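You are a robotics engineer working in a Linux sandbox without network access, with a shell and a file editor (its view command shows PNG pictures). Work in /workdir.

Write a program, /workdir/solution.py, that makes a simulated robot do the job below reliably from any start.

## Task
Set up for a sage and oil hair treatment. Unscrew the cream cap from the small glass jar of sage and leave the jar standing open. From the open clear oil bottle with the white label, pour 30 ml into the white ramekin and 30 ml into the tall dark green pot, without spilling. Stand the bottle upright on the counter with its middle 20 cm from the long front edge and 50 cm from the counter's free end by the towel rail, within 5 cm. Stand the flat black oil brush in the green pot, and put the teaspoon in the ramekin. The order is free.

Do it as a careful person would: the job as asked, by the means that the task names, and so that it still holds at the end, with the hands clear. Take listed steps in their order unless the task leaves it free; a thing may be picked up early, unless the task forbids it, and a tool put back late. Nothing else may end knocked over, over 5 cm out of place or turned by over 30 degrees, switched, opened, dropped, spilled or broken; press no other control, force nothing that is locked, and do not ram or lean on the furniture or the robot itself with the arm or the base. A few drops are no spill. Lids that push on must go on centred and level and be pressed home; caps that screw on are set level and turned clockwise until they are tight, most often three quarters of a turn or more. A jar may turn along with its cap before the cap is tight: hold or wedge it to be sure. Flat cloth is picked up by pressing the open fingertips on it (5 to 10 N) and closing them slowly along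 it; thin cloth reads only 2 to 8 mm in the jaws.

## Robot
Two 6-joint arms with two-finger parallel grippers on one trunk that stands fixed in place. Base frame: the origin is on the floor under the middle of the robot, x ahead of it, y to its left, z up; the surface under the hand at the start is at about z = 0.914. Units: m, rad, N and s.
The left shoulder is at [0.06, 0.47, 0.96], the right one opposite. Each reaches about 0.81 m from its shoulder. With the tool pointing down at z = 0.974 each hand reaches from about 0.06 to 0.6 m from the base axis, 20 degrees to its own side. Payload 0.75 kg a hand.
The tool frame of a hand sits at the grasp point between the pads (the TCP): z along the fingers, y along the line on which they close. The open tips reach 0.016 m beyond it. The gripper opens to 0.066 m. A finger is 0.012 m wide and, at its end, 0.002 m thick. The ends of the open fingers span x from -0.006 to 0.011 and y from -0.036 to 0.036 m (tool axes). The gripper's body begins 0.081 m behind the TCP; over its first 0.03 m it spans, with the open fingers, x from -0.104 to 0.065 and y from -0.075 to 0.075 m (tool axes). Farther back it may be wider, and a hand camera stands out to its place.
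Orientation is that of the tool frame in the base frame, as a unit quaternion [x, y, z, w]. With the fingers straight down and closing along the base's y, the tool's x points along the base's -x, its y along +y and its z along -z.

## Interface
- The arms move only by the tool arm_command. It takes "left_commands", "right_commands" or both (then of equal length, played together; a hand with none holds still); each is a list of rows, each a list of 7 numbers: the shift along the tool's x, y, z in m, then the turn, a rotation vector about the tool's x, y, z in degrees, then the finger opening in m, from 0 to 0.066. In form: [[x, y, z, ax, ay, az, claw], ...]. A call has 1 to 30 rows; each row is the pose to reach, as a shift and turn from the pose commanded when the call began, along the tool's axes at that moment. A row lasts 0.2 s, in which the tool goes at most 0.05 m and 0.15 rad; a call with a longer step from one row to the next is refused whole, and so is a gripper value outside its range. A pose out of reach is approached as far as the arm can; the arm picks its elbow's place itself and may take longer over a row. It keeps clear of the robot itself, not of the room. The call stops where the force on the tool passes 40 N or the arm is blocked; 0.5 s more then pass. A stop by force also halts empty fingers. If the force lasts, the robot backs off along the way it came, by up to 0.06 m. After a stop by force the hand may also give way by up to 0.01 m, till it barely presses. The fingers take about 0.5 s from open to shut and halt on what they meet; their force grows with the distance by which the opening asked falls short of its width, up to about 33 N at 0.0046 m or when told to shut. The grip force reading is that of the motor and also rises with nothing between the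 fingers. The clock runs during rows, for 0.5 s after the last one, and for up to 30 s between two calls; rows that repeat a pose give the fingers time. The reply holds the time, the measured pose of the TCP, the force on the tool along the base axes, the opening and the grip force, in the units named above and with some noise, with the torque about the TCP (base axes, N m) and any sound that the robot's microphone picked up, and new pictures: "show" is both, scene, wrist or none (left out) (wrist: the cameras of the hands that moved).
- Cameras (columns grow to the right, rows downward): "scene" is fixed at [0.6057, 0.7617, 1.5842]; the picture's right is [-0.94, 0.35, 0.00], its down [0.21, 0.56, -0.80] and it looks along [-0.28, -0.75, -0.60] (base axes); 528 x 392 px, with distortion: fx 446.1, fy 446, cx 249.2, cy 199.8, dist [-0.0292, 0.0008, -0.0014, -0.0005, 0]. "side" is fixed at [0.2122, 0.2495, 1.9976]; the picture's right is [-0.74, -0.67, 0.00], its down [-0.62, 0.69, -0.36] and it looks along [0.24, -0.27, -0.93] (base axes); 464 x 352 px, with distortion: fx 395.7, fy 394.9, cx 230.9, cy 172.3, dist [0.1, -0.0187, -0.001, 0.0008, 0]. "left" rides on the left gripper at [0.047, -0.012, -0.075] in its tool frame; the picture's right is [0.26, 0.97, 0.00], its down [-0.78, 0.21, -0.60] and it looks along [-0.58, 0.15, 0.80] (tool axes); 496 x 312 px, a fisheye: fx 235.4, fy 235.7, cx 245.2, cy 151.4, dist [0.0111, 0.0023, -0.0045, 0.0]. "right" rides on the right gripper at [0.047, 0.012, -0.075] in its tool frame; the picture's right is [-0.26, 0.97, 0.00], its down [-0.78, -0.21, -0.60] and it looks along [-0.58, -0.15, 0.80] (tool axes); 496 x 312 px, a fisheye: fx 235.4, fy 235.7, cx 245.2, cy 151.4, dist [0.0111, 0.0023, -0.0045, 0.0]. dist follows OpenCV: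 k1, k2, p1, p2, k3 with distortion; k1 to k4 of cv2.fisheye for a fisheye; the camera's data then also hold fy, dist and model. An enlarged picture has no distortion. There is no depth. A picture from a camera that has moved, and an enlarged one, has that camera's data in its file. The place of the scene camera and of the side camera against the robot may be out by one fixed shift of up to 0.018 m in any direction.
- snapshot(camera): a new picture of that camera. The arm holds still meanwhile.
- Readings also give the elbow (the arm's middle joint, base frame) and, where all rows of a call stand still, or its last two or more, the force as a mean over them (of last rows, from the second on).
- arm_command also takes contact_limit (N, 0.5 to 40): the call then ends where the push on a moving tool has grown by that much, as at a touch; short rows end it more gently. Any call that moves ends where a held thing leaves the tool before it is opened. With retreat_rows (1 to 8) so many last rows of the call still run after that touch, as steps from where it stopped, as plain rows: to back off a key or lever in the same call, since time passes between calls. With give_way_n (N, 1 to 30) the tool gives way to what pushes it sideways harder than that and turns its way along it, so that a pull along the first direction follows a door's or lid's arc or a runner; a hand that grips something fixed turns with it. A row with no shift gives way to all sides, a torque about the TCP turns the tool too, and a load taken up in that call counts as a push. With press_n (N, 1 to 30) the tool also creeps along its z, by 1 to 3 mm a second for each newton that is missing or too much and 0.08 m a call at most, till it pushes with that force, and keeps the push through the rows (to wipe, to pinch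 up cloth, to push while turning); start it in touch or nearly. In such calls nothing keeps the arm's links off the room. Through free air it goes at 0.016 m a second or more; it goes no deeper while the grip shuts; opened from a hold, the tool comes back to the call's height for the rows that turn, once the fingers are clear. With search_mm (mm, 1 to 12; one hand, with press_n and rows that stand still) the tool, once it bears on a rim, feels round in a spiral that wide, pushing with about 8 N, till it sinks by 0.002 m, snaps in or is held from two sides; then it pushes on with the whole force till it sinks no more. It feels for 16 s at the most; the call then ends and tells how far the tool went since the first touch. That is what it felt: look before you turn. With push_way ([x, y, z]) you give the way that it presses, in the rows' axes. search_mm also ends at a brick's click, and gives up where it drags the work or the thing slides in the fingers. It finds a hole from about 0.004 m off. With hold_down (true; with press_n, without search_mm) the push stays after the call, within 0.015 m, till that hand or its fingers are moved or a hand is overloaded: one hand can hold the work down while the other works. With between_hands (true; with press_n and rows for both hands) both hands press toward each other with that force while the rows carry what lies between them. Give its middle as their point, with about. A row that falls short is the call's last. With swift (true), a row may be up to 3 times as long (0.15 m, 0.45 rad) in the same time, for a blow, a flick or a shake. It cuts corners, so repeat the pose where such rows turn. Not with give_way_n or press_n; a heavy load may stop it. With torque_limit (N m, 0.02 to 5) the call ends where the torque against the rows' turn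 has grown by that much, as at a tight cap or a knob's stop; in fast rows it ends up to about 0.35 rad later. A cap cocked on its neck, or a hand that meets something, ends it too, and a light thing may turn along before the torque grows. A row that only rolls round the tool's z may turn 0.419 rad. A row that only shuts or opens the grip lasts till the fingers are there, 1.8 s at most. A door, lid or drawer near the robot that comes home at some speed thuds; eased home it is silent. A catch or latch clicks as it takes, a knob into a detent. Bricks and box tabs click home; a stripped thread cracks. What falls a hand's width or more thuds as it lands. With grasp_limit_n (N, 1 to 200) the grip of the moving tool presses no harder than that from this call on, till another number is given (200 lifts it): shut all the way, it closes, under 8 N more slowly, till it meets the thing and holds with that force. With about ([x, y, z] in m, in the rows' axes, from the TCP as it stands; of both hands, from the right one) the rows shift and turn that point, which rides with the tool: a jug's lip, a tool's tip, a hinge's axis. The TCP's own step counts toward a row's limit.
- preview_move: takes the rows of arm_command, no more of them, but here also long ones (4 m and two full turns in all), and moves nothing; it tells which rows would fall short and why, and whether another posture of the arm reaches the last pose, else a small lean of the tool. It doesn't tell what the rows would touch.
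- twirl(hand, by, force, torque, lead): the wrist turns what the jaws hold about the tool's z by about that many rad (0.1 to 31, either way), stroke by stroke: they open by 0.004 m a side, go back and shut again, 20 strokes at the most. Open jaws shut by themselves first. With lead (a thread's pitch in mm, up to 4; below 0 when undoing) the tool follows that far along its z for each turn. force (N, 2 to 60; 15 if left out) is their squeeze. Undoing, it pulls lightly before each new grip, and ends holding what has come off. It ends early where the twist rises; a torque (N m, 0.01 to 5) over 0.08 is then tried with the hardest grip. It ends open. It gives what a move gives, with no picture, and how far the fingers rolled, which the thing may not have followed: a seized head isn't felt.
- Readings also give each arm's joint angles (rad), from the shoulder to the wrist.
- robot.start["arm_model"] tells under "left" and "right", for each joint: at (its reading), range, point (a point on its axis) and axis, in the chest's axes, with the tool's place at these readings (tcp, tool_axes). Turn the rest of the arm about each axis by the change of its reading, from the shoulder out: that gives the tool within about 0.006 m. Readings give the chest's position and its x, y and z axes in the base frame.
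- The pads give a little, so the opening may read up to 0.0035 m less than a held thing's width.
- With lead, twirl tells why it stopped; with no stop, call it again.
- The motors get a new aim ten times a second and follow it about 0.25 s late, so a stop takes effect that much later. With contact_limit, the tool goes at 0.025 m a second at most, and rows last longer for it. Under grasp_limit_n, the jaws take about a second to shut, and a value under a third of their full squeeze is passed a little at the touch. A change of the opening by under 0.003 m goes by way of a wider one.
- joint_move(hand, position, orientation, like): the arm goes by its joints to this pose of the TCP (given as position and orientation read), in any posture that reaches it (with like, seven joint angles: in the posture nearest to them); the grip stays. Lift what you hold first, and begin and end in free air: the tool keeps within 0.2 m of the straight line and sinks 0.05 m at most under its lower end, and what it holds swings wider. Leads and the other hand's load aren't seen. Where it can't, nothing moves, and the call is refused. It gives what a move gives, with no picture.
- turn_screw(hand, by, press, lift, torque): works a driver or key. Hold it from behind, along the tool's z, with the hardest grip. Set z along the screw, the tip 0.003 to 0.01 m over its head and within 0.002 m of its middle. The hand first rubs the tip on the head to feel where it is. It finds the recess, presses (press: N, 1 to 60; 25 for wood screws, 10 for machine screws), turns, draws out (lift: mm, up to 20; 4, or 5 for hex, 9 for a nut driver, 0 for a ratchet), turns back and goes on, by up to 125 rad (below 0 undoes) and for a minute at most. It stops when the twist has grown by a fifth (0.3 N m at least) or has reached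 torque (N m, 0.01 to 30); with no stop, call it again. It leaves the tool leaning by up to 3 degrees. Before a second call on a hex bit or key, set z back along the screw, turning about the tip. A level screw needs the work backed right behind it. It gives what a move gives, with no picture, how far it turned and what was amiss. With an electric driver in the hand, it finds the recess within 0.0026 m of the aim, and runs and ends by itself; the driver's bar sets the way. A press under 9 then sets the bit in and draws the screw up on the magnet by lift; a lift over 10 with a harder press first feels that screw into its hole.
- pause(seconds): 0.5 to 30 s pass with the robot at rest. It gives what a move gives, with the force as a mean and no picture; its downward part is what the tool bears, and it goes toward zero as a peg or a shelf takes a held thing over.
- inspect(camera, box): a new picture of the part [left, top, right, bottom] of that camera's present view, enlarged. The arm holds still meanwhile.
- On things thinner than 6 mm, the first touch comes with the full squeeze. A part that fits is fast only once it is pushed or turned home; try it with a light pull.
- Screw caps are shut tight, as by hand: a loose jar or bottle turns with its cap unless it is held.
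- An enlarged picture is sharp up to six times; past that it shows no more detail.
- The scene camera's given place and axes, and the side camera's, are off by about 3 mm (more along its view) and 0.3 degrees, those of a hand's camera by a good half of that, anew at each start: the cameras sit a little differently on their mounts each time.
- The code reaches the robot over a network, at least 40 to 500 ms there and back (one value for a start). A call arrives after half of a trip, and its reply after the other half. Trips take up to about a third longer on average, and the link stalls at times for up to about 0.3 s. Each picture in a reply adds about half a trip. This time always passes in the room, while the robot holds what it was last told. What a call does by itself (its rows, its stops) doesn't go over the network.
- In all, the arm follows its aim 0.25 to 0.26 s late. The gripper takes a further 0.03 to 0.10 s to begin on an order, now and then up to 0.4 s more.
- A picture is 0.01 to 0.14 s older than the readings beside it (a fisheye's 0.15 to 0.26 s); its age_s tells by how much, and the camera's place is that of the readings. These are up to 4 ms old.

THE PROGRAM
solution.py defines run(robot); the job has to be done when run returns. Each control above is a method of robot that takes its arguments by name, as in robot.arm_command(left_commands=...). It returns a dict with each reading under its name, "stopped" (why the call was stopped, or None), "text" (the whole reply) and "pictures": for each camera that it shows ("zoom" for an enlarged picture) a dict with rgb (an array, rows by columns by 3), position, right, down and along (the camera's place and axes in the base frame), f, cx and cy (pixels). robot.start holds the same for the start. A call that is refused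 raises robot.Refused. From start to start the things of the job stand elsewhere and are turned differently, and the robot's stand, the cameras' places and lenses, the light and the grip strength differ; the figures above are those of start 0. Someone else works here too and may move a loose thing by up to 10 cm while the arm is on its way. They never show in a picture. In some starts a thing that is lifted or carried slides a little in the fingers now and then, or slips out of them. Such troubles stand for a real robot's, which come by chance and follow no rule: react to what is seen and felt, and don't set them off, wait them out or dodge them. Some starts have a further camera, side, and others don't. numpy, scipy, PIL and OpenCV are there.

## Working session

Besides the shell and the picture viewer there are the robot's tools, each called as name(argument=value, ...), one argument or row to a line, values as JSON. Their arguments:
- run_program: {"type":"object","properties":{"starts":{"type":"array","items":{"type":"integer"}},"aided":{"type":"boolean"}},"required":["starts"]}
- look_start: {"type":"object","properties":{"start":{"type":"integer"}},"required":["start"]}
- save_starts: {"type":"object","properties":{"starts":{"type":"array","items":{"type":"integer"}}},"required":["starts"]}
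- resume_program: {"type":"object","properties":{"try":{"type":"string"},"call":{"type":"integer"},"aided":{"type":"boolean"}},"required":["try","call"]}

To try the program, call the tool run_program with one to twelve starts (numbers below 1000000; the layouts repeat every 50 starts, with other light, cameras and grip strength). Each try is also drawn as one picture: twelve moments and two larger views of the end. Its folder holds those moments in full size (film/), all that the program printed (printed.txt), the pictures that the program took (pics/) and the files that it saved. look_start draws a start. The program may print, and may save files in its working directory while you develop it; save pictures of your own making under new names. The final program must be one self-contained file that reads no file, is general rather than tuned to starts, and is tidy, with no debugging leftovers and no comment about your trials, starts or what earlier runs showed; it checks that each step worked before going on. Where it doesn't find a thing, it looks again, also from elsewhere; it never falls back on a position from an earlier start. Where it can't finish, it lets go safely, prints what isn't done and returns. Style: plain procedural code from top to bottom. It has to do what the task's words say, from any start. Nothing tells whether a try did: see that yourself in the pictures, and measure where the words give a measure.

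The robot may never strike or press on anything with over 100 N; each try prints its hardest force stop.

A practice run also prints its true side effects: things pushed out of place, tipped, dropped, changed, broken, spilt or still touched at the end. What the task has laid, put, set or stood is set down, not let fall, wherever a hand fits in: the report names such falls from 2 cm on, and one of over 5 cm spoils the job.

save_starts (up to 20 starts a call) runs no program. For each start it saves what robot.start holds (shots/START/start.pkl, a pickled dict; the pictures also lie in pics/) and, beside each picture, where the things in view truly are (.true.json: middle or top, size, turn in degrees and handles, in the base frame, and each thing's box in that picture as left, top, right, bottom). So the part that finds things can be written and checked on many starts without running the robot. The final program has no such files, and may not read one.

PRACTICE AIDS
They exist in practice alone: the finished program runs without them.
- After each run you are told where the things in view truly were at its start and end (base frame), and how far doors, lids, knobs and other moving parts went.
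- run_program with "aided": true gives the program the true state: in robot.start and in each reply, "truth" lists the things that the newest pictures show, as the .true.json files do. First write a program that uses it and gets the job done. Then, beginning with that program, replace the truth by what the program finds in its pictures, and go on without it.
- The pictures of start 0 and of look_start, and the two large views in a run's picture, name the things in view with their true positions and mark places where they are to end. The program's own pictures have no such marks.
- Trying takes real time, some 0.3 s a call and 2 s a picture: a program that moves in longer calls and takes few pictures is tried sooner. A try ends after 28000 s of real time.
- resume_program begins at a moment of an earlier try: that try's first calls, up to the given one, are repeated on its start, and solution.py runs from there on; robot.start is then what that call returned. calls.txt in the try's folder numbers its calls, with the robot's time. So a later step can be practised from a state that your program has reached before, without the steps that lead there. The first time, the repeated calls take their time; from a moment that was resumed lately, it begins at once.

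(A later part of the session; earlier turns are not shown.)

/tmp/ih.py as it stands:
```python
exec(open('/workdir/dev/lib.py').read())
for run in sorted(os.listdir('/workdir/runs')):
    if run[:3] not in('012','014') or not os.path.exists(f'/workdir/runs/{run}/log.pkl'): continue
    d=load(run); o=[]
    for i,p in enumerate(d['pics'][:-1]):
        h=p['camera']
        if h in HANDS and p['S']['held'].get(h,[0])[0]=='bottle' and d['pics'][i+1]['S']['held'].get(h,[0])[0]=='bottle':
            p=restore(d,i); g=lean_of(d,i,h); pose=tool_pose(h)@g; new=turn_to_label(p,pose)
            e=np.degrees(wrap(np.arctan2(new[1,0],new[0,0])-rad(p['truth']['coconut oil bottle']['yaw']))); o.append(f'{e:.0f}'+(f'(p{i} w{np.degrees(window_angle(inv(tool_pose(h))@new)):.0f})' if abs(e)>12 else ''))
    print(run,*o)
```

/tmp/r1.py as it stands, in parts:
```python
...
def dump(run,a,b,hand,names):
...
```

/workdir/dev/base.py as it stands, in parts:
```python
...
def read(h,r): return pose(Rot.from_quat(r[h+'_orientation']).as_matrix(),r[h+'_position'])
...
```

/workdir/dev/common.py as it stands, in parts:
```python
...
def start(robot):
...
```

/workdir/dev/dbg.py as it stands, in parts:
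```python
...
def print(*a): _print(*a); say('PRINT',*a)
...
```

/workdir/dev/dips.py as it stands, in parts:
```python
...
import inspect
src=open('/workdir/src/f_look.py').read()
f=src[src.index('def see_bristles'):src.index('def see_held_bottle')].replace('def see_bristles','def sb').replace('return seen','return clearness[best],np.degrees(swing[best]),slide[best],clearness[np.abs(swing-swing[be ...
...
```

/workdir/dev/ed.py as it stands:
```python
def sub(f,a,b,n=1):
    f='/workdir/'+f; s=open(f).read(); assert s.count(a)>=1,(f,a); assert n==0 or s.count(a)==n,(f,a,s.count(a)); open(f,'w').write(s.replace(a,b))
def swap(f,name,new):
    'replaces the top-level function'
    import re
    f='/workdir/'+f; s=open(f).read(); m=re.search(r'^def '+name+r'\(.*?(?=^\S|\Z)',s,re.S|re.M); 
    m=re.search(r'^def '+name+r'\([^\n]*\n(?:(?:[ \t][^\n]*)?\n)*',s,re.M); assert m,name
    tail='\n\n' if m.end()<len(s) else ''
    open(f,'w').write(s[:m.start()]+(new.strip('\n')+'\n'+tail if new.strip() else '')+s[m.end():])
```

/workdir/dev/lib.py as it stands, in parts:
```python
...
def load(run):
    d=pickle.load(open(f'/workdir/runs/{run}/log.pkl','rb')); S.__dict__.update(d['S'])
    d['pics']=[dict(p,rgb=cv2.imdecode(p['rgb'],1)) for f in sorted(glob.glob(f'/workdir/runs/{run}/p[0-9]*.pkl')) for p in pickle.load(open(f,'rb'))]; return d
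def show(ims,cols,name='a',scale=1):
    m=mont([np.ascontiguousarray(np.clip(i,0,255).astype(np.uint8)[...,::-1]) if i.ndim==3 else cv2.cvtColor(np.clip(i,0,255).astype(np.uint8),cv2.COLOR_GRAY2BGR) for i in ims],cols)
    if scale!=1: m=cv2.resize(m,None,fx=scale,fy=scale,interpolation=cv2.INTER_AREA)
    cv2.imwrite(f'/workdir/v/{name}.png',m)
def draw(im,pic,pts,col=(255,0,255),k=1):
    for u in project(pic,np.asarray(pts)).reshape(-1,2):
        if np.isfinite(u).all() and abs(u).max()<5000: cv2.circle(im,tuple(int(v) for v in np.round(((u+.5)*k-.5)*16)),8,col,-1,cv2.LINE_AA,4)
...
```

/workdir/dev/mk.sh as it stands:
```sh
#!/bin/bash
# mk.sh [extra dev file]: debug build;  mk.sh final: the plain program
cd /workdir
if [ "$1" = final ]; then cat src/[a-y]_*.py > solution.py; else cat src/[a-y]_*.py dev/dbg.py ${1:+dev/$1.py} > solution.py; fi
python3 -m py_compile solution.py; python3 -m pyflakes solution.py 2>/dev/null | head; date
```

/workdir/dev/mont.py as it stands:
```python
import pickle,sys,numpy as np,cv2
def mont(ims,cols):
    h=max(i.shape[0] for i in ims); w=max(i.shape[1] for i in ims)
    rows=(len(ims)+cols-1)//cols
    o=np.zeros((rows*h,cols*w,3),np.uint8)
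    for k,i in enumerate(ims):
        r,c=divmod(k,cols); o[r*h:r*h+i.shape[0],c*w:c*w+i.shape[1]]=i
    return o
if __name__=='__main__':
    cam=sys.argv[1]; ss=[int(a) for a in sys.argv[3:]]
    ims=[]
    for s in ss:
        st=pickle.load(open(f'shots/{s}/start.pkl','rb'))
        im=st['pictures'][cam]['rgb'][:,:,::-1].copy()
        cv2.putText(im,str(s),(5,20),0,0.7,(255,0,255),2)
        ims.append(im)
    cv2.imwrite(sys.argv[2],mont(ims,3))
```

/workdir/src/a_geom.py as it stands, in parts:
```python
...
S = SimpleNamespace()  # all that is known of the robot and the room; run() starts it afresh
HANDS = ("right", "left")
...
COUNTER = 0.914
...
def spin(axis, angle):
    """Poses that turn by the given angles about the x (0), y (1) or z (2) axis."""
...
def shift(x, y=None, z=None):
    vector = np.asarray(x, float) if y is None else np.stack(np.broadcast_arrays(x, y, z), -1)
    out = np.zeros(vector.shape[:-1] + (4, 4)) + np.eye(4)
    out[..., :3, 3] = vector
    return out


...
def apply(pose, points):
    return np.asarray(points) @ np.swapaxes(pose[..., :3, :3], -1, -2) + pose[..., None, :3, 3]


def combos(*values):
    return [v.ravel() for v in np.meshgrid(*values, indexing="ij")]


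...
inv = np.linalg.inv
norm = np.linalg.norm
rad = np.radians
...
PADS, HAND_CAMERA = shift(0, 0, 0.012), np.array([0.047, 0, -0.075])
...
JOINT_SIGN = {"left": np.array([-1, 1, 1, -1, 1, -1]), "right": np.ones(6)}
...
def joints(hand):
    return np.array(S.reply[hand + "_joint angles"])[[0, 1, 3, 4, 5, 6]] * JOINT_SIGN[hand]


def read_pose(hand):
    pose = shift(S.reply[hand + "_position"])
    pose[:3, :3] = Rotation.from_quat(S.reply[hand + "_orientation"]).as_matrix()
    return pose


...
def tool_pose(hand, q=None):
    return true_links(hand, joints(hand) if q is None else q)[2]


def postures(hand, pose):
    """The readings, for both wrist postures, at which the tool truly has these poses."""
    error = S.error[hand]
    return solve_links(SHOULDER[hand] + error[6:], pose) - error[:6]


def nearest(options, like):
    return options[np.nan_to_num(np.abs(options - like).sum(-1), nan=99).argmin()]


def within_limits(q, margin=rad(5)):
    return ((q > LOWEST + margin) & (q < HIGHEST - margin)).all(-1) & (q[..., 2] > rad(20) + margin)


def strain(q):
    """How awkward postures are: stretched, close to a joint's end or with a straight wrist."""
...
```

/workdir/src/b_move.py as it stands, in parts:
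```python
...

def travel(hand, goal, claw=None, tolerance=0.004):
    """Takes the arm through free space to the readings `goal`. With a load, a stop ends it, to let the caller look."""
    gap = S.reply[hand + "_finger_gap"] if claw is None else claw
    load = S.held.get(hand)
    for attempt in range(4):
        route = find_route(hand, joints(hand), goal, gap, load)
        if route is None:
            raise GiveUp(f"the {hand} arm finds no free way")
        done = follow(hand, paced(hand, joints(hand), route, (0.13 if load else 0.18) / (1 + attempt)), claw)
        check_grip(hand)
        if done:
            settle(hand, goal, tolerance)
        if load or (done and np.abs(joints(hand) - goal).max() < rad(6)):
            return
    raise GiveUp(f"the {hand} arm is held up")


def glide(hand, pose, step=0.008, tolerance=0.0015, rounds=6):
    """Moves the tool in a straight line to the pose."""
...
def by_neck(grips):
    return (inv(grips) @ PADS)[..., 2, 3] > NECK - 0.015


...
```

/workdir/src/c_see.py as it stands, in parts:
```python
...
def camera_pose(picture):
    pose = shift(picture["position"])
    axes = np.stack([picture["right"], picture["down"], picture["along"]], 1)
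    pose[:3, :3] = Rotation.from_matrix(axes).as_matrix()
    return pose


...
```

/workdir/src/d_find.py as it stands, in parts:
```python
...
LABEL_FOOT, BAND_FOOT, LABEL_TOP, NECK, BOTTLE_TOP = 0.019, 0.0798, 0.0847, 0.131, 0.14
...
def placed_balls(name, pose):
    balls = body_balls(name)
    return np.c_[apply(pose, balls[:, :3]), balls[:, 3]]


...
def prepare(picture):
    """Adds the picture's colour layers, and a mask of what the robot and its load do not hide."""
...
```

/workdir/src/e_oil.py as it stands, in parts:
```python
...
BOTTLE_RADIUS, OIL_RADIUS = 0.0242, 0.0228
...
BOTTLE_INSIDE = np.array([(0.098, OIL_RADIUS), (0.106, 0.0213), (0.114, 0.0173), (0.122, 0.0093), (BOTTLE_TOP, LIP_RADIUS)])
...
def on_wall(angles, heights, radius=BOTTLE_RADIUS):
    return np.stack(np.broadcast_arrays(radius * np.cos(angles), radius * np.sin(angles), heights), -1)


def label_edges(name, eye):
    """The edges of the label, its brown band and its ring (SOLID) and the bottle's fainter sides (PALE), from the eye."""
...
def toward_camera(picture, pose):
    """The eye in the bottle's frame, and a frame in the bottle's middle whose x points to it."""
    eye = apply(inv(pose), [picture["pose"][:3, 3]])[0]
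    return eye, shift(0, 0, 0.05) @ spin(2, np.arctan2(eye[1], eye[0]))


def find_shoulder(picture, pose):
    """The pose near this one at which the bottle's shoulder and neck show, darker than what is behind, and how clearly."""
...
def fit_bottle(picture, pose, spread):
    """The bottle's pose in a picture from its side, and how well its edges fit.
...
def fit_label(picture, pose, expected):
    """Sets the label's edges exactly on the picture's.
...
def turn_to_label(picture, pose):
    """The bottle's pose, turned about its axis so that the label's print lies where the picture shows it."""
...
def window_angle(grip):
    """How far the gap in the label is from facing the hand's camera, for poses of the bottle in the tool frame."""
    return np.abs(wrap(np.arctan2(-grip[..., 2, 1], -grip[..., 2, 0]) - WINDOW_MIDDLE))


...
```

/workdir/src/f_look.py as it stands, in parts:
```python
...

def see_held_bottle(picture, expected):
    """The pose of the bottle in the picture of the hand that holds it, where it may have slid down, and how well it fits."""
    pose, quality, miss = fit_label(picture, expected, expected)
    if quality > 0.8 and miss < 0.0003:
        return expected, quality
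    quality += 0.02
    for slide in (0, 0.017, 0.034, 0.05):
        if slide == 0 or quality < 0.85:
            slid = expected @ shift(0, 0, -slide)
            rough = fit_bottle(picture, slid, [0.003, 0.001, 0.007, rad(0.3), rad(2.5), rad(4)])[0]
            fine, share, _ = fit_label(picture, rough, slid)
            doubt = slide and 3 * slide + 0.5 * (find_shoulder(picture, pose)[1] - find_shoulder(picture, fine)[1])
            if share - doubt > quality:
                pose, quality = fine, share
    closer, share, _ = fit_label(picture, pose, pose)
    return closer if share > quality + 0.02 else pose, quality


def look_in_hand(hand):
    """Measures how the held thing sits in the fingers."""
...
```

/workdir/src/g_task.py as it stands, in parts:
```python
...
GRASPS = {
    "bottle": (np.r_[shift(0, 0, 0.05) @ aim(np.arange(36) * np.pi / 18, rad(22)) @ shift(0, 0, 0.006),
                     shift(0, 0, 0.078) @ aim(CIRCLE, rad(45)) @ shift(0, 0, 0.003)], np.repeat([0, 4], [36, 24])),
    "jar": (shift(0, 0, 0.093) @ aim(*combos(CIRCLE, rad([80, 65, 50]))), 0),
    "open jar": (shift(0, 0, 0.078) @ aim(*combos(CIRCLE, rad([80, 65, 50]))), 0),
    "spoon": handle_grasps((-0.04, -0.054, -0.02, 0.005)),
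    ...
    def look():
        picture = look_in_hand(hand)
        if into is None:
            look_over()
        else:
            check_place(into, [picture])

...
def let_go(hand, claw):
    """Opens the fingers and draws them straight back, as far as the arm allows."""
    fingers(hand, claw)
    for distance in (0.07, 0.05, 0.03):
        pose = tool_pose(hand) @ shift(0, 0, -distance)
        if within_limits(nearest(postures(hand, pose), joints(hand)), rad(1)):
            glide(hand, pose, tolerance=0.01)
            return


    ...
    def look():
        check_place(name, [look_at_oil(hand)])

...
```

View /workdir/v/a.png

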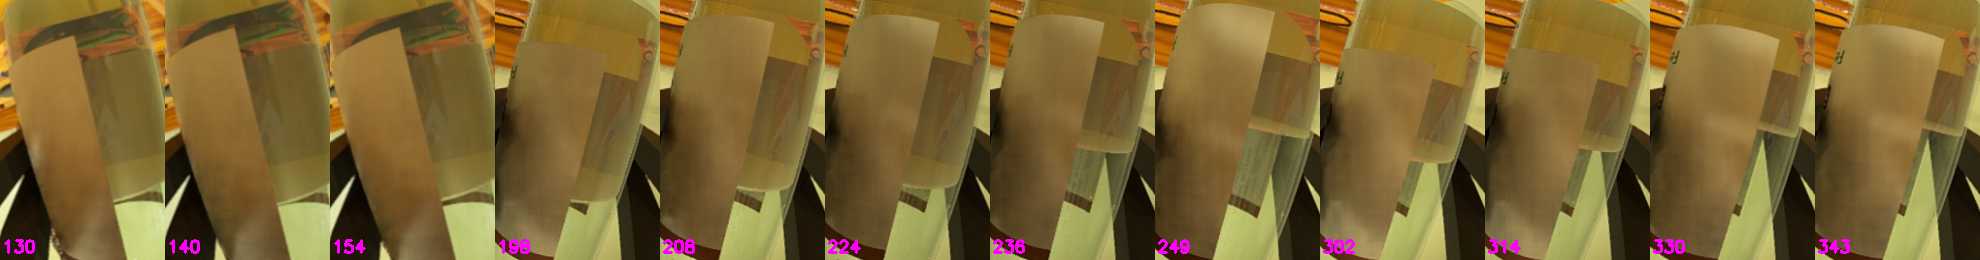

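```bash
cd /workdir; sed -n 215,262p src/d_find.py; sed -n 140,240p src/c_see.py; cat runs/033_start632/pics/086_right.json; ls -la /tmp/inhand.pkl; ls dev/ih*.py; cat dev/ih.py 2>/dev/null | head -30
```

```text
    """Shifts and turns the thing, by about `spread` along the frame's axes, until its outline lies on edges.

    Each view is a picture and the thing's expected pose in it. Gives the change of the pose in the thing's own
    frame, the share of the outline that shows as an edge and the share of it that is in view. The pose only
    changes if that puts a share of more than `stay` on edges.
    """
    prepared = []
    for picture, pose in views:
        eye = apply(inv(pose), [picture["pose"][:3, 3]])[0]
        points, normals, colours = edges(name, eye)
        mask = open_view(picture, name, pose[:3, 3])
        pixel = norm(points - eye, axis=1) / picture["f"]
        local = dict(picture, pose=inv(pose) @ picture["pose"])
        free, seen = sample(local, mask, points[None])
        keep = (seen & (free > 0.9))[0]
        if keep.sum() > 5:
            prepared.append((local, points[keep], normals[keep], colours[keep], pixel[keep], keep.mean()))
    if not prepared:
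        return np.eye(4), 0.0, 0.0
    weights = np.array([share / (np.median(pixel) + 0.0007) for *_, pixel, share in prepared])

    def support(changes, reach):
        shares = []
        for local, points, normals, colours, pixel, _ in prepared:
            step = normals * np.maximum(1.3 * pixel, reach)[:, None]
            inner, outer = [project(local, apply(changes, points + way * step)).astype(np.float32) for way in (-1, 1)]
            jump = cv2.remap(local["plain"], inner, None, 1) - cv2.remap(local["plain"], outer, None, 1)
            right = np.take_along_axis(cv2.remap(local["colours"], inner, None, 1), colours[None, :, None], -1)[..., 0]
            shares.append((np.tanh(norm(jump, axis=-1) / 0.3) * (0.2 + 0.8 * right)).mean(1))
        return weights @ shares / weights.sum()

    random = np.random.default_rng(0)
    mean, scatter = np.zeros(6), np.eye(6)
    for count, reach in ((1500, 0.003), (500, 0.002), (300, 0.0014), (300, 0.001), (300, 0.0007), (300, 0.0005), (300, 0.0004)):
        trials = random.multivariate_normal(mean, scatter, count)
        x = trials * spread
        changes = frame @ shift(x[:, :3]) @ spin(2, x[:, 5]) @ spin(1, x[:, 4]) @ spin(0, x[:, 3]) @ inv(frame)
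        scores = support(changes, reach)
        best = np.argsort(0.004 * (trials ** 2 * (spread > 0)).sum(1) - scores)[:20]
        mean, scatter = trials[best].mean(0), 1.5 * np.cov(trials[best].T) + 0.05 * scatter
    unchanged, in_view = support(np.eye(4)[None], reach)[0], max(share for *_, share in prepared)
    if unchanged + stay > scores[best[0]]:
        return np.eye(4), unchanged, in_view
    return changes[best[0]], scores[best[0]], in_view


def refit(name, pictures, pose):
    """The pose of a thing on the counter that is close to this one, how well it fits and how much of it shows."""
            jacobian = np.c_[slope, np.cross(ray, slope)]
            residual = pattern[mask] - wanted[mask]
            weighted = jacobian.T / (1 + (residual / 0.6) ** 2)
            step = np.linalg.solve(weighted @ jacobian + np.diag([100] * 3 + [10] * 3), weighted @ residual)
            pose = shift(pose[:3, 3]) @ twist(step) @ shift(-pose[:3, 3]) @ pose
            if np.abs(step).max() < 1e-4 * cell:
                break
    picture["pose"] = pose
    return float(np.corrcoef(pattern[mask], wanted[mask])[0, 1]), mask.sum() / 100


def fixed_picture(camera, points=None):
    """A new picture of a fixed camera, enlarged round the points if any are given. None if they are out of view."""
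    if points is None:
        picture = call("snapshot", camera=camera)["pictures"][camera]
    else:
        box = box_round(S.fixed[camera], points)
        if box is None:
            return None
        picture = call("inspect", camera=camera, box=box)["pictures"]["zoom"]
    return prepare(dict(picture, camera=camera, pose=S.fixed[camera]["pose"]))


def box_round(picture, points):
    pixels = project(picture, points).reshape(-1, 2)
    size = np.array(picture["rgb"].shape[1::-1])
    low, high = np.maximum(pixels.min(0) - 2, 0), np.minimum(pixels.max(0) + 2, size)
    return [int(v) for v in (*low, *high)] if (high - low > 12).all() else None


# ---------------------------------------------------------------- calibration of the arms

def sighting_miss(error, hand, q, pose):
    """How far (in about one standard deviation) the arm model with these errors is from a pose seen by the camera."""
    model = links(SHOULDER[hand] + error[6:], q + error[:6])[2]
    turn = Rotation.from_matrix(np.swapaxes(model[..., :3, :3], -1, -2) @ pose[..., :3, :3]).as_rotvec()
    return np.concatenate([(pose[..., :3, 3] - model[..., :3, 3]) / 0.0015, turn / rad(0.4)], -1)


ERROR_SPREAD = np.r_[rad([1.5, 1.0, 1.0, 4.0, 3.0, 3.0]), 0.004, 0.004, 0.004]


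def calibrate(hand):
    """Fits the arm's joint offsets to all its sightings; the newest counts most."""
    q, poses, trust = [np.array(column) for column in zip(*S.sightings[hand])]
    trust = trust * np.r_[np.ones(len(q) - 1), 3.0]
    spread = ERROR_SPREAD * np.r_[np.ones(6), np.full(3, 1 if S.map_placed else 4)]

    def misses(error):
        return np.r_[(sighting_miss(error, hand, q, poses) * trust[:, None]).ravel(), error / spread]

    S.error[hand] = least_squares(misses, S.error[hand], x_scale=spread, loss="soft_l1", f_scale=2).x


def hand_picture(hand):
    """A new picture of a hand's camera. Where it shows enough wood, it also improves the arm's calibration."""
    picture = dict(call("snapshot", camera=hand)["pictures"][hand], camera=hand)
    picture["mount"] = mount = inv(read_pose(hand)) @ camera_pose(picture)
    picture["pose"] = expected = tool_pose(hand) @ mount
    prepare(picture)
    rough = len(S.sightings[hand]) < 4
    for search in (False, True)[not S.sightings[hand]:1 + rough] if expected[2, 2] < -0.2 else ():
        match, area = register(picture, search)
        jump = untwist(inv(expected) @ picture["pose"])
        plausible = rough or (norm(jump[:3]) < 0.015 and norm(jump[3:]) < rad(3))
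        if match > 0.7 and area > 60 and plausible:
            S.sightings[hand].append((joints(hand), picture["pose"] @ inv(mount), min(1.0, np.sqrt(area / 400))))
            calibrate(hand)
            if not rough:
                picture["pose"] = tool_pose(hand) @ mount
            return picture
        picture["pose"] = expected
    return picture


def place_map(pictures):
    """Shifts, turns and scales the map, with the cameras and sightings that go with it, into the robot's frame."""
    middle = np.array([0.5, 0.0, COUNTER])

    def moved(x, pose):
        out = spin(2, x[2]) @ shift(-middle) @ pose
        out[..., :3, 3] = out[..., :3, 3] * (1 + x[3]) + middle + [x[0], x[1], 0]
        return out

    data = {hand: [np.array(column) for column in zip(*S.sightings[hand])] for hand in HANDS}
    spread = np.r_[0.012, 0.012, rad(0.4), 0.012, ERROR_SPREAD, ERROR_SPREAD]

    def misses(x):
        parts = [sighting_miss(error, hand, data[hand][0], moved(x, data[hand][1])) * data[hand][2][:, None]
                 for hand, error in zip(HANDS, x[4:].reshape(2, -1))]
        return np.r_[np.concatenate(parts).ravel(), x / spread]

    x = least_squares(misses, np.zeros(len(spread)), x_scale=spread, loss="soft_l1", f_scale=2).x
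    for hand, error in zip(HANDS, x[4:].reshape(2, -1)):
        S.error[hand] = error
        S.sightings[hand] = [(q, moved(x, pose), trust) for q, pose, trust in S.sightings[hand]]
    for picture in pictures:
        picture["pose"] = moved(x, picture["pose"])
    S.map_placed = True
{"position": [0.4224, -0.3026, 1.0179], "right": [-0.8747, 0.4254, 0.2321], "down": [0.0837, -0.3392, 0.937], "along": [0.4774, 0.839, 0.2611], "f": 235.4, "cx": 245.2, "cy": 151.4, "fy": 235.7, "dist": [0.0111, 0.0023, -0.0045, 0.0], "model": "fisheye", "age_s": 0.216}-rw-r--r-- 1 agent agent 325984180 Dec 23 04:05 /tmp/inhand.pkl
dev/ih.py
dev/ih2.py
dev/ih3.py
# collects the in-hand pictures of the bottle with the truth
exec(open('/workdir/dev/lib.py').read())
out=[]
for run in sorted(os.listdir('/workdir/runs')):
    if run<'016' or not os.path.exists(f'/workdir/runs/{run}/log.pkl'): continue
    P=[p for f in sorted(glob.glob(f'/workdir/runs/{run}/p[0-9]*.pkl')) for p in pickle.load(open(f,'rb'))]
    d=pickle.load(open(f'/workdir/runs/{run}/log.pkl','rb'))
    for i,p in enumerate(P[:-1]):
        h=p['camera']
        if 'look_in_hand' in p['why'] and h in HANDS and p['S']['held'].get(h,[0])[0]=='bottle' and TN['bottle'] in p['truth']:
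            t=p['truth'][TN['bottle']]; out.append(dict(run=run,p=dict(p,truth=t),after=P[i+1]['S'],base={k:d['S'][k] for k in('edge','end')}))
pickle.dump(out,open('/tmp/inhand.pkl','wb')); print(len(out))
first=[]
for g in out:
    p=g['p']; h=p['camera']; S.__dict__.update(p['S']); tool=tool_pose(h)
    if by_neck(S.held[h][1]) or h not in g['after']['held']: continue
    a,b=[(apply(tool@gr,[[0,0,.07]])[0]-p['truth']['centre'])[2]*1e3 for gr in(S.held[h][1],g['after']['held'][h][1])]
    cam=apply(inv(g['after']['held'][h][1]),[HAND_CAMERA])[0,2]*1e3
    if 'pick' in p['why'] and S.held[h][1][2,2]>-.55: first.append(round(cam))
    if abs(a-4)>9 or abs(b-4)>7: print(g['run'],p['i'],'before %.0f after %.0f cam %.0f gap %.4f'%(a,b,cam,S.reply[h+'_finger_gap']),p['why'][2:4],'high' if S.held[h][1][2,2]<-.55 else '')
print(sorted(first))
```

```bash
cd /workdir; cat > dev/plain.py <<'E'
# rebuilds the state for a hand picture of a plain run
exec(open('/workdir/dev/lib.py').read())
ST=pickle.load(open('/workdir/shots/0/start.pkl','rb'))
def plain(run,name,gap=.043):
    hand=name.split('_')[1]; S.reply=dict(ST); mount=inv(read_pose(hand))@camera_pose(ST['pictures'][hand])
    p=json.load(open(f'/workdir/runs/{run}/pics/{name}.json')); p['rgb']=cv2.imread(f'/workdir/runs/{run}/pics/{name}.png')[...,::-1].copy()
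    p.update(camera=hand,mount=mount,pose=camera_pose(p)); tool=p['pose']@inv(mount)
    vars(S).update(error={h:np.zeros(9) for h in HANDS},held={},place={})
    q=postures(hand,tool); q=q[np.nanargmin(strain(q))]*JOINT_SIGN[hand]; S.reply[hand+'_joint angles']=[q[0],q[1],0,*q[2:]]; S.reply[hand+'_finger_gap']=gap
    return prepare(p),tool
def overlay(p,pose,k=1):
    im=p['rgb'].copy(); eye=toward_camera(p,pose)[0]; draw(im,p,apply(pose,label_edges('bottle',eye)[0]))
    z=np.arange(.087,BOTTLE_TOP,.002); r=np.interp(z,*BOTTLE_INSIDE.T)+.001; sl=np.gradient(r,z); half=np.arccos(np.clip((r-sl*(z-eye[2]))/norm(eye[:2]),-1,1))
    for s in(-1,1): draw(im,p,apply(pose,on_wall(np.arctan2(eye[1],eye[0])+s*half,z,r)),(0,0,255))
    return im
E
cat > /tmp/t.py <<'E'
exec(open('/workdir/dev/plain.py').read())
import time
p,tool=plain('033_start632','080_right')
print('tool',tool[:3,3],tool[:3,2])
grip=inv(GRASPS['bottle'][0][0]); pose=turn_to_label(p,tool@grip)
for _ in range(2): pose,q=see_held_bottle(p,pose); pose=turn_to_label(p,pose)
pose,q=see_held_bottle(p,pose); grip=inv(tool)@pose
print(q,'pads',(inv(grip)@PADS)[:3,3],'tilt',np.degrees(np.arccos(pose[2,2])),'window',np.degrees(window_angle(grip)))
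ims=[overlay(p,pose)]
p,tool=plain('033_start632','086_right')
t=time.process_time(); pose,q=see_held_bottle(p,tool@grip); g=inv(tool)@pose
print(q,'pads',(inv(g)@PADS)[:3,3],'tilt',np.degrees(np.arccos(pose[2,2])),time.process_time()-t); ims.append(overlay(p,pose))
R=[]
for sw in (-30,-20,-10,0,10,20,30,40):
  for sl in (0,.01,.02,.03,.04):
    st=tool@PADS@spin(1,rad(sw))@inv(PADS)@grip@shift(0,0,-sl)
    rough=fit_bottle(p,st,[0.003, 0.001, 0.007, rad(0.3), rad(2.5), rad(4)])[0]; fine,share,_=fit_label(p,rough,st)
    g=inv(tool)@fine; R.append((share,find_shoulder(p,fine)[1],sw,sl,(inv(g)@PADS)[:3,3],np.degrees(np.arccos(fine[2,2])),fine))
R.sort(key=lambda r:-r[0]-.5*r[1])
for r in R[:12]: print(r[:-1])
ims+=[overlay(p,r[-1]) for r in R[:4]]
show(ims,3)
pickle.dump(grip,open('/tmp/grip632.pkl','wb'))
E
OMP_NUM_THREADS=1 python3 /tmp/t.py
```

```text
tool [ 0.6092 -0.0811  1.0056] [ 0.4347  0.8321 -0.3444]
0.9660958788706644 pads [0.0112 0.0167 0.0813] tilt 2.480840249513849 window 142.23259129442772
0.7242425895121157 pads [0.0103 0.0161 0.0902] tilt 1.5888735922050585 1.024967788
(np.float64(0.7333479125902517), np.float64(0.5453917009353637), 0, 0.02, array([0.0103, 0.0161, 0.0903]), np.float64(1.4295438401306257))
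(np.float64(0.7242425895121157), np.float64(0.5438834650039672), 0, 0, array([0.0103, 0.0161, 0.0902]), np.float64(1.5888735922050585))
(np.float64(0.719445300808376), np.float64(0.5503798348426818), 0, 0.01, array([0.0103, 0.0161, 0.0902]), np.float64(1.5728414176664045))
(np.float64(0.7353363723591035), np.float64(0.49976263666152954), 10, 0.02, array([0.0071, 0.0155, 0.0969]), np.float64(8.156229273152395))
(np.float64(0.7211305826453426), np.float64(0.5116001941680908), 10, 0.03, array([0.009 , 0.0158, 0.0972]), np.float64(8.075279979081191))
(np.float64(0.7266300510459088), np.float64(0.4951857232093811), 10, 0.01, array([0.009 , 0.016 , 0.0968]), np.float64(7.622884388747868))
(np.float64(0.6503951626404441), np.float64(0.6393095365524292), -20, 0, array([0.0122, 0.0157, 0.0747]), np.float64(21.9303951737012))
(np.float64(0.6635192615404742), np.float64(0.5457764783859252), -30, 0, array([0.0091, 0.0133, 0.0851]), np.float64(33.61381969947004))
(np.float64(0.63933179053617), np.float64(0.588901373386383), -10, 0.01, array([0.0081, 0.0149, 0.0832]), np.float64(11.283601299538452))
(np.float64(0.6882694572363888), np.float64(0.45313599815368655), 20, 0.04, array([0.0087, 0.0174, 0.1063]), np.float64(18.254119206973904))
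(np.float64(0.6764953308332378), np.float64(0.4762806443214417), 20, 0.02, array([0.007 , 0.0145, 0.1043]), np.float64(17.932525194566622))
(np.float64(0.6032770792795569), np.float64(0.6058053102493286), -10, 0, array([0.0102, 0.0144, 0.0835]), np.float64(12.025680855712464))
```

View /workdir/v/a.png

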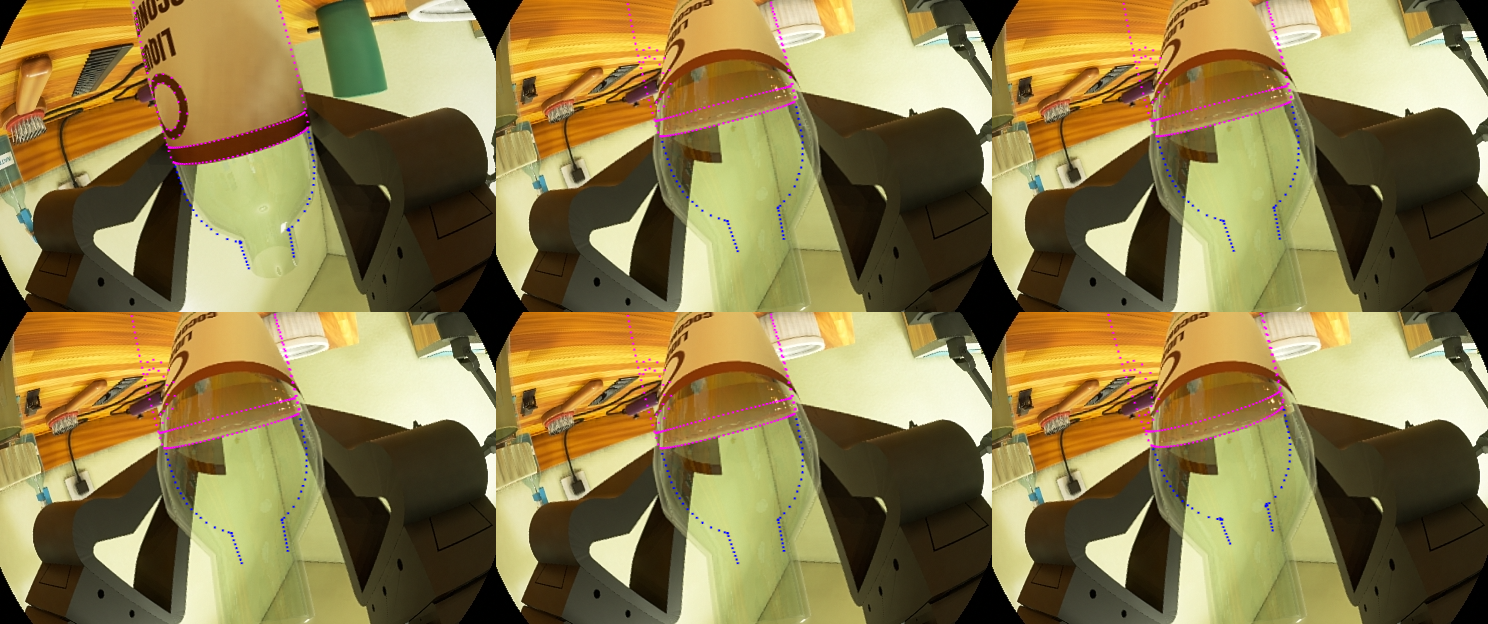

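```bash
cd /workdir; cat > /tmp/t2.py <<'E'
exec(open('/workdir/dev/plain.py').read())
import time
grip=pickle.load(open('/tmp/grip632.pkl','rb'))
p,tool=plain('033_start632','086_right')
piv=grip@shift(0,0,inv(grip)[2,3]); print(piv[:3,3]); piv=shift(piv[:3,3])
R=[]
for sw in (-60,-45,-30,-15,15,30,45,60):
  for sl in (-0.015,0,.015,.03):
    st=tool@piv@spin(1,rad(sw))@inv(piv)@grip@shift(0,0,-sl)
    rough=fit_bottle(p,st,[0.003, 0.001, 0.007, rad(0.3), rad(5), rad(4)]); fine,share,_=fit_label(p,rough[0],rough[0])
    g=inv(tool)@fine; R.append((round(share,2),round(rough[1],2),round(find_shoulder(p,fine)[1],2),sw,sl,inv(g)[:3,3],np.degrees(np.arccos(fine[2,2])),fine))
R.sort(key=lambda r:-r[0])
for r in R[:14]: print(r[:-1])
show([overlay(p,r[-1]) for r in R[:6]],3)
E
time OMP_NUM_THREADS=1 python3 /tmp/t2.py
```

```text
[ 0.0034 -0.0014 -0.0083]/workdir/src/e_oil.py:22: RuntimeWarning: invalid value encountered in arccos
  facing, half = np.arctan2(eye[1], eye[0]), np.arccos(BOTTLE_RADIUS / norm(eye[:2]))
Traceback (most recent call last):
  File "/tmp/t2.py", line 10, in <module>
    rough=fit_bottle(p,st,[0.003, 0.001, 0.007, rad(0.3), rad(5), rad(4)]); fine,share,_=fit_label(p,rough[0],rough[0])
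                                                                                         ~~~~~~~~~^^^^^^^^^^^^^^^^^^^^^
  File "/workdir/src/e_oil.py", line 85, in fit_label
    points, normals, kinds = label_edges("bottle", toward_camera(picture, pose)[0])
                             ~~~~~~~~~~~^^^^^^^^^^^^^^^^^^^^^^^^^^^^^^^^^^^^^^^^^^^
  File "/workdir/src/e_oil.py", line 29, in label_edges
    for angle in facing + np.arange(0.1 - half, half - 0.15, 0.05):
                          ~~~~~~~~~^^^^^^^^^^^^^^^^^^^^^^^^^^^^^^^
ValueError: arange: cannot compute length

real	0m1.283s
user	0m1.031s
sys	0m0.218s
```

View /workdir/v/a.png

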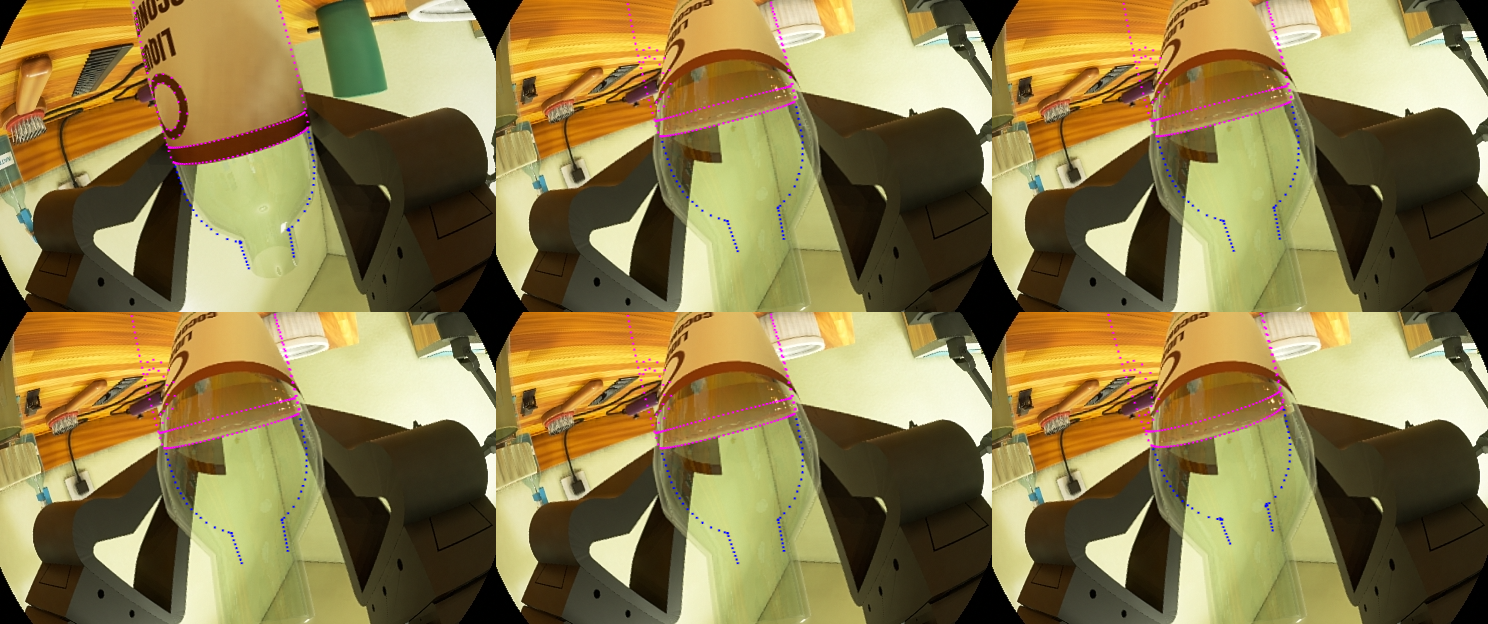

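```bash
cd /workdir; cat > /tmp/t2.py <<'E'
exec(open('/workdir/dev/plain.py').read())
import time
grip=pickle.load(open('/tmp/grip632.pkl','rb'))
p,tool=plain('033_start632','086_right')
piv=grip@shift(0,0,inv(grip)[2,3]); print(piv[:3,3]); piv=shift(piv[:3,3])
R=[]
for sw in (-45,-37,-30,-22,-15,15,22,30,37,45):
  for sl in (-0.01,0,.01,.02):
    st=tool@piv@spin(1,rad(sw))@inv(piv)@grip@shift(0,0,-sl)
    try: rough=fit_bottle(p,st,[0.003, 0.001, 0.007, rad(0.3), rad(5), rad(4)]); fine,share,_=fit_label(p,rough[0],rough[0])
    except ValueError: continue
    g=inv(tool)@fine; R.append((round(share,2),round(rough[1],2),round(find_shoulder(p,fine)[1],2),sw,sl,inv(g)[:3,3],np.degrees(np.arccos(fine[2,2])),fine))
R.sort(key=lambda r:-r[0])
for r in R[:14]: print(*r[:-1])
show([overlay(p,r[-1]) for r in R[:6]],3)
E
time OMP_NUM_THREADS=1 python3 /tmp/t2.py 2>&1 | grep -v Warn
```

```text
[ 0.0034 -0.0014 -0.0083]
0.98 0.91 0.78 -30 0 [0.009  0.0123 0.0799] 47.97492914112939
0.96 0.9 0.78 -30 0.01 [0.0089 0.012  0.0806] 47.553144723728465
0.94 0.87 0.75 -37 0.02 [0.0083 0.0109 0.0847] 44.047977152819925
0.94 0.86 0.86 -30 0.02 [0.0089 0.0115 0.0822] 46.12812346134643
0.94 0.87 0.86 -22 0.01 [0.0087 0.0111 0.0832] 45.68175123843737
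0.93 0.9 0.71 -37 0 [0.0096 0.0127 0.0767] 50.676641561501285
0.92 0.91 0.75 -37 0.01 [0.0092 0.0122 0.0791] 48.930369387722266
0.9 0.78 0.67 -45 0.02 [0.0098 0.0113 0.077 ] 52.396290148443924
0.81 0.83 0.64 -45 0.01 [0.0103 0.0115 0.0736] 55.09921015267261
0.78 0.61 0.52 22 0.01 [0.0029 0.0076 0.1044] 14.540851052167605
0.77 0.8 0.8 -22 0.02 [0.008  0.0091 0.0893] 39.52076480132768
0.76 0.82 0.57 -45 0 [0.0106 0.0117 0.0727] 55.429170219364515
0.74 0.56 0.52 15 0.01 [0.0019 0.0071 0.099 ] 6.455165562763815
0.74 0.61 0.49 22 0 [0.0017 0.0072 0.1047] 15.447313557416166
real	0m11.866s
user	0m9.789s
sys	0m1.295s
```

View /workdir/v/a.png

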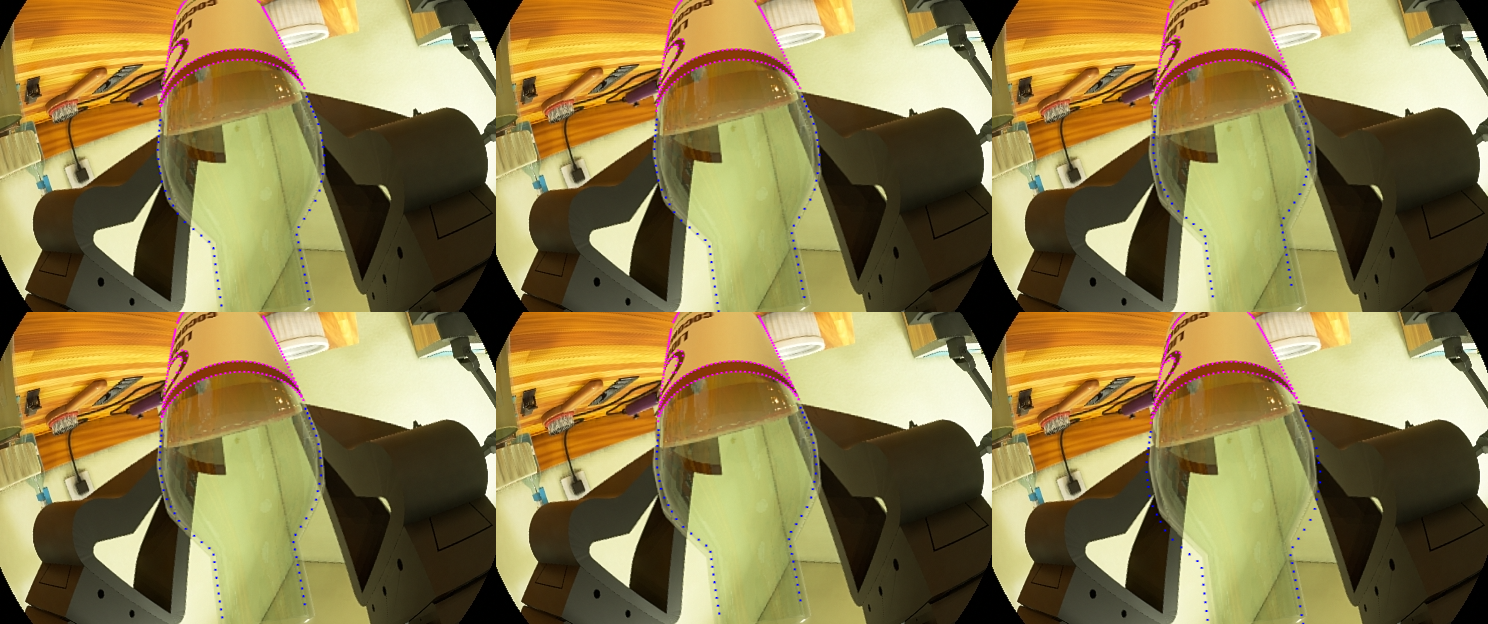

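```bash
cd /workdir; cp -r src dev/src_bak14; python3 - <<'E'
exec(open('/workdir/dev/ed.py').read())
sub('src/b_move.py','''def travel(hand, goal, claw=None, tolerance=0.004):
    """Takes the arm through free space to the readings `goal`. With a load, a stop ends it, to let the caller look."""
    gap = S.reply[hand + "_finger_gap"] if claw is None else claw
    load = S.held.get(hand)
''','''def reachable(hand, pose):
    return within_limits(nearest(postures(hand, pose), joints(hand)), rad(1))


def clear_counter(hand):
    """Raises the hand straight up if its load has slid down so far that it would drag on the counter."""
    name, grip = S.held[hand]
    balls = placed_balls(name, tool_pose(hand) @ grip)
    room = (balls[:, 2] - balls[:, 3]).min() - COUNTER
    raised = shift(0, 0, 0.022 - room) @ tool_pose(hand)
    if room < 0.009 and reachable(hand, raised):
        glide(hand, raised, step=0.005, tolerance=0.005)


def travel(hand, goal, claw=None, tolerance=0.004):
    """Takes the arm through free space to the readings `goal`. With a load, a stop ends it, to let the caller look."""
    gap = S.reply[hand + "_finger_gap"] if claw is None else claw
    load = S.held.get(hand)
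    if load:
        clear_counter(hand)
''')
sub('src/g_task.py','if within_limits(nearest(postures(hand, pose), joints(hand)), rad(1)):','if reachable(hand, pose):')
sub('src/e_oil.py','np.arccos(BOTTLE_RADIUS / norm(eye[:2]))','np.arccos(min(BOTTLE_RADIUS / norm(eye[:2]), 0.9))')
sub('src/f_look.py','''def see_held_bottle(picture, expected):
    """The pose of the bottle in the picture of the hand that holds it, where it may have slid down, and how well it fits."""
''','''def see_swung_bottle(picture, expected):
    """The best pose of the held bottle among those swung far round between the fingers, and how well it fits."""
    tool = picture["pose"] @ inv(picture["mount"])
    pivot = tool @ shift((inv(tool) @ expected @ shift(0, 0, (inv(expected) @ tool)[2, 3]))[:3, 3])
    fits = []
    for swing, slide in zip(*combos(rad([-36, -18, 18, 36]), [0.0, 0.02, 0.04])):
        start = pivot @ spin(1, swing) @ inv(pivot) @ expected @ shift(0, 0, -slide)
        rough = fit_bottle(picture, start, [0.003, 0.001, 0.007, rad(0.3), rad(5), rad(4)])[0]
        fits.append(fit_label(picture, rough, rough)[:2])
    return max(fits, key=lambda pair: pair[1] + 0.5 * find_shoulder(picture, pair[0])[1])


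def see_held_bottle(picture, expected):
    """The pose of the bottle in the picture of the hand that holds it, where it may have shifted, and how well it fits."""
''')
sub('src/f_look.py','''                pose, quality = fine, share
    closer,''','''                pose, quality = fine, share
    if quality < 0.85:
        swung, share = see_swung_bottle(picture, expected)
        if share > max(0.87, quality + 0.1) and find_shoulder(picture, swung)[1] > find_shoulder(picture, pose)[1]:
            pose, quality = swung, share
    closer,''')
E
cat > /tmp/t3.py <<'E'
exec(open('/workdir/dev/plain.py').read())
import time
grip=pickle.load(open('/tmp/grip632.pkl','rb'))
p,tool=plain('033_start632','086_right')
for sl in (0,.02,.038):
    t=time.process_time(); pose,q=see_held_bottle(p,tool@grip@shift(0,0,sl)); g=inv(tool)@pose
    print(sl,q,inv(g)[:3,3],np.degrees(np.arccos(pose[2,2])),time.process_time()-t)
E
OMP_NUM_THREADS=1 python3 /tmp/t3.py
cat > dev/ih4.py <<'E'
# ih4.py part parts: the swing search on the logged in-hand pictures, against the true tilt
exec(open('/workdir/dev/lib.py').read())
G=pickle.load(open('/tmp/inhand.pkl','rb'))[int(sys.argv[1])::int(sys.argv[2])]; Q=[]
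_s=see_swung_bottle; LAST=[]
def see_swung_bottle(p,e): LAST.append(_s(p,e)); return LAST[-1]
for k,g in enumerate(G):
    p=dict(g['p'],rgb=cv2.imdecode(g['p']['rgb'],1)); h=p['camera']; S.__dict__.update(p['S']); S.__dict__.update(g['base']); tool=tool_pose(h); grip=S.held[h][1]
    if by_neck(grip) or h not in g['after']['held'] or S.reply[h+'_finger_gap']<.03: continue
    prepare(p); LAST.clear(); pose,q=see_held_bottle(p,tool@grip); Q.append(q)
    tl=lambda x:np.degrees(np.arccos(np.clip(x[2,2],-1,1)))
    if LAST or abs(tl(pose)-p['truth'].get('tilt',0))>6: print(g['run'],p['i'],'q %.2f tilt %.0f true %s'%(q,tl(pose),p['truth'].get('tilt')),*['swung %.2f tilt %.0f sh %.2f vs %.2f'%(s,tl(x),find_shoulder(p,x)[1],find_shoulder(p,pose)[1]) for x,s in LAST],flush=True)
print(len(Q),np.percentile(Q,[1,5,50]))
E
export OMP_NUM_THREADS=1 OPENBLAS_NUM_THREADS=1; (timeout 500 python3 dev/ih4.py 0 2 > /tmp/o0.txt 2>&1 & timeout 500 python3 dev/ih4.py 1 2 > /tmp/o1.txt 2>&1; wait); cat /tmp/o0.txt /tmp/o1.txt
```

```text
0 0.9451895472265087 [0.0091 0.0119 0.0806] 47.537203669437176 4.024258635
0.02 0.9451895472265087 [0.0091 0.0119 0.0806] 47.537203669437176 4.702181223
0.038 0.936792145103162 [0.009  0.0122 0.08  ] 48.031932266612706 5.007913418999999
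019_start288 28 q 0.85 tilt 1 true 0 swung 0.69 tilt 4 sh 0.79 vs 0.82
019_start288 58 q 0.79 tilt 1 true 1 swung 0.79 tilt 1 sh 0.67 vs 0.74
019_start288 64 q 0.83 tilt 1 true 1 swung 0.82 tilt 4 sh 0.55 vs 0.67
023_start369 52 q 0.98 tilt 17 true 18 swung 0.98 tilt 17 sh 0.60 vs 0.60
023_start369 58 q 0.98 tilt 17 true 17 swung 0.98 tilt 17 sh 0.65 vs 0.65
024_start398 37 q 0.99 tilt 3 true 2 swung 0.99 tilt 3 sh 0.73 vs 0.73
024_start398 55 q 0.95 tilt 2 true 4 swung 0.95 tilt 2 sh 0.71 vs 0.71
025_start422 55 q 0.84 tilt 1 true 0 swung 0.85 tilt 2 sh 0.60 vs 0.59
028_start531 29 q 0.82 tilt 0 true 0 swung 0.63 tilt 8 sh 0.94 vs 0.88
028_start534 38 q 0.78 tilt 1 true 3 swung 0.86 tilt 5 sh 0.66 vs 0.66
029_start538 25 q 0.77 tilt 1 true 0 swung 0.77 tilt 7 sh 0.75 vs 0.78
031_start604 30 q 0.76 tilt 1 true 4 swung 0.87 tilt 12 sh 0.52 vs 0.70
712 [0.8293 0.9125 0.97  ]
017_start256 25 q 0.84 tilt 1 true 1 swung 0.77 tilt 8 sh 0.63 vs 0.54
019_start288 61 q 0.82 tilt 1 true 1 swung 0.75 tilt 4 sh 0.80 vs 0.74
019_start290 31 q 0.85 tilt 1 true 1 swung 0.84 tilt 3 sh 0.71 vs 0.68
023_start369 49 q 0.97 tilt 13 true 15 swung 0.97 tilt 13 sh 0.64 vs 0.64
023_start369 55 q 0.95 tilt 16 true 17 swung 0.95 tilt 17 sh 0.59 vs 0.63
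025_start411 48 q 0.81 tilt 3 true 5 swung 0.98 tilt 5 sh 0.55 vs 0.55
025_start422 44 q 0.81 tilt 1 true 3 swung 0.88 tilt 4 sh 0.73 vs 0.71
029_start538 27 q 0.79 tilt 1 true 0 swung 0.70 tilt 11 sh 0.62 vs 0.66
029_start538 30 q 0.79 tilt 1 true 1 swung 0.71 tilt 11 sh 0.73 vs 0.65
029_start538 49 q 0.81 tilt 0 true 1 swung 0.89 tilt 1 sh 0.78 vs 0.78
029_start547 77 q 0.81 tilt 2 true 2 swung 0.81 tilt 3 sh 0.65 vs 0.65
031_start604 27 q 0.75 tilt 1 true 4 swung 0.93 tilt 3 sh 0.63 vs 0.64
031_start604 31 q 0.77 tilt 1 true 4 swung 0.65 tilt 19 sh 0.52 vs 0.72
031_start616 66 q 0.85 tilt 2 true 6 swung 0.78 tilt 7 sh 0.54 vs 0.56
712 [0.8136 0.8952 0.9681]
```

```bash
cd /workdir; cat > dev/x_norise.py <<'E'
def clear_counter(hand): pass
def NO_SIDE(robot): return False
SKIP=('the pot','teaspoon','jar','brush')
E
bash dev/mk.sh x_norise
```

```text
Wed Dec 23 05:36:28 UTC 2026
```

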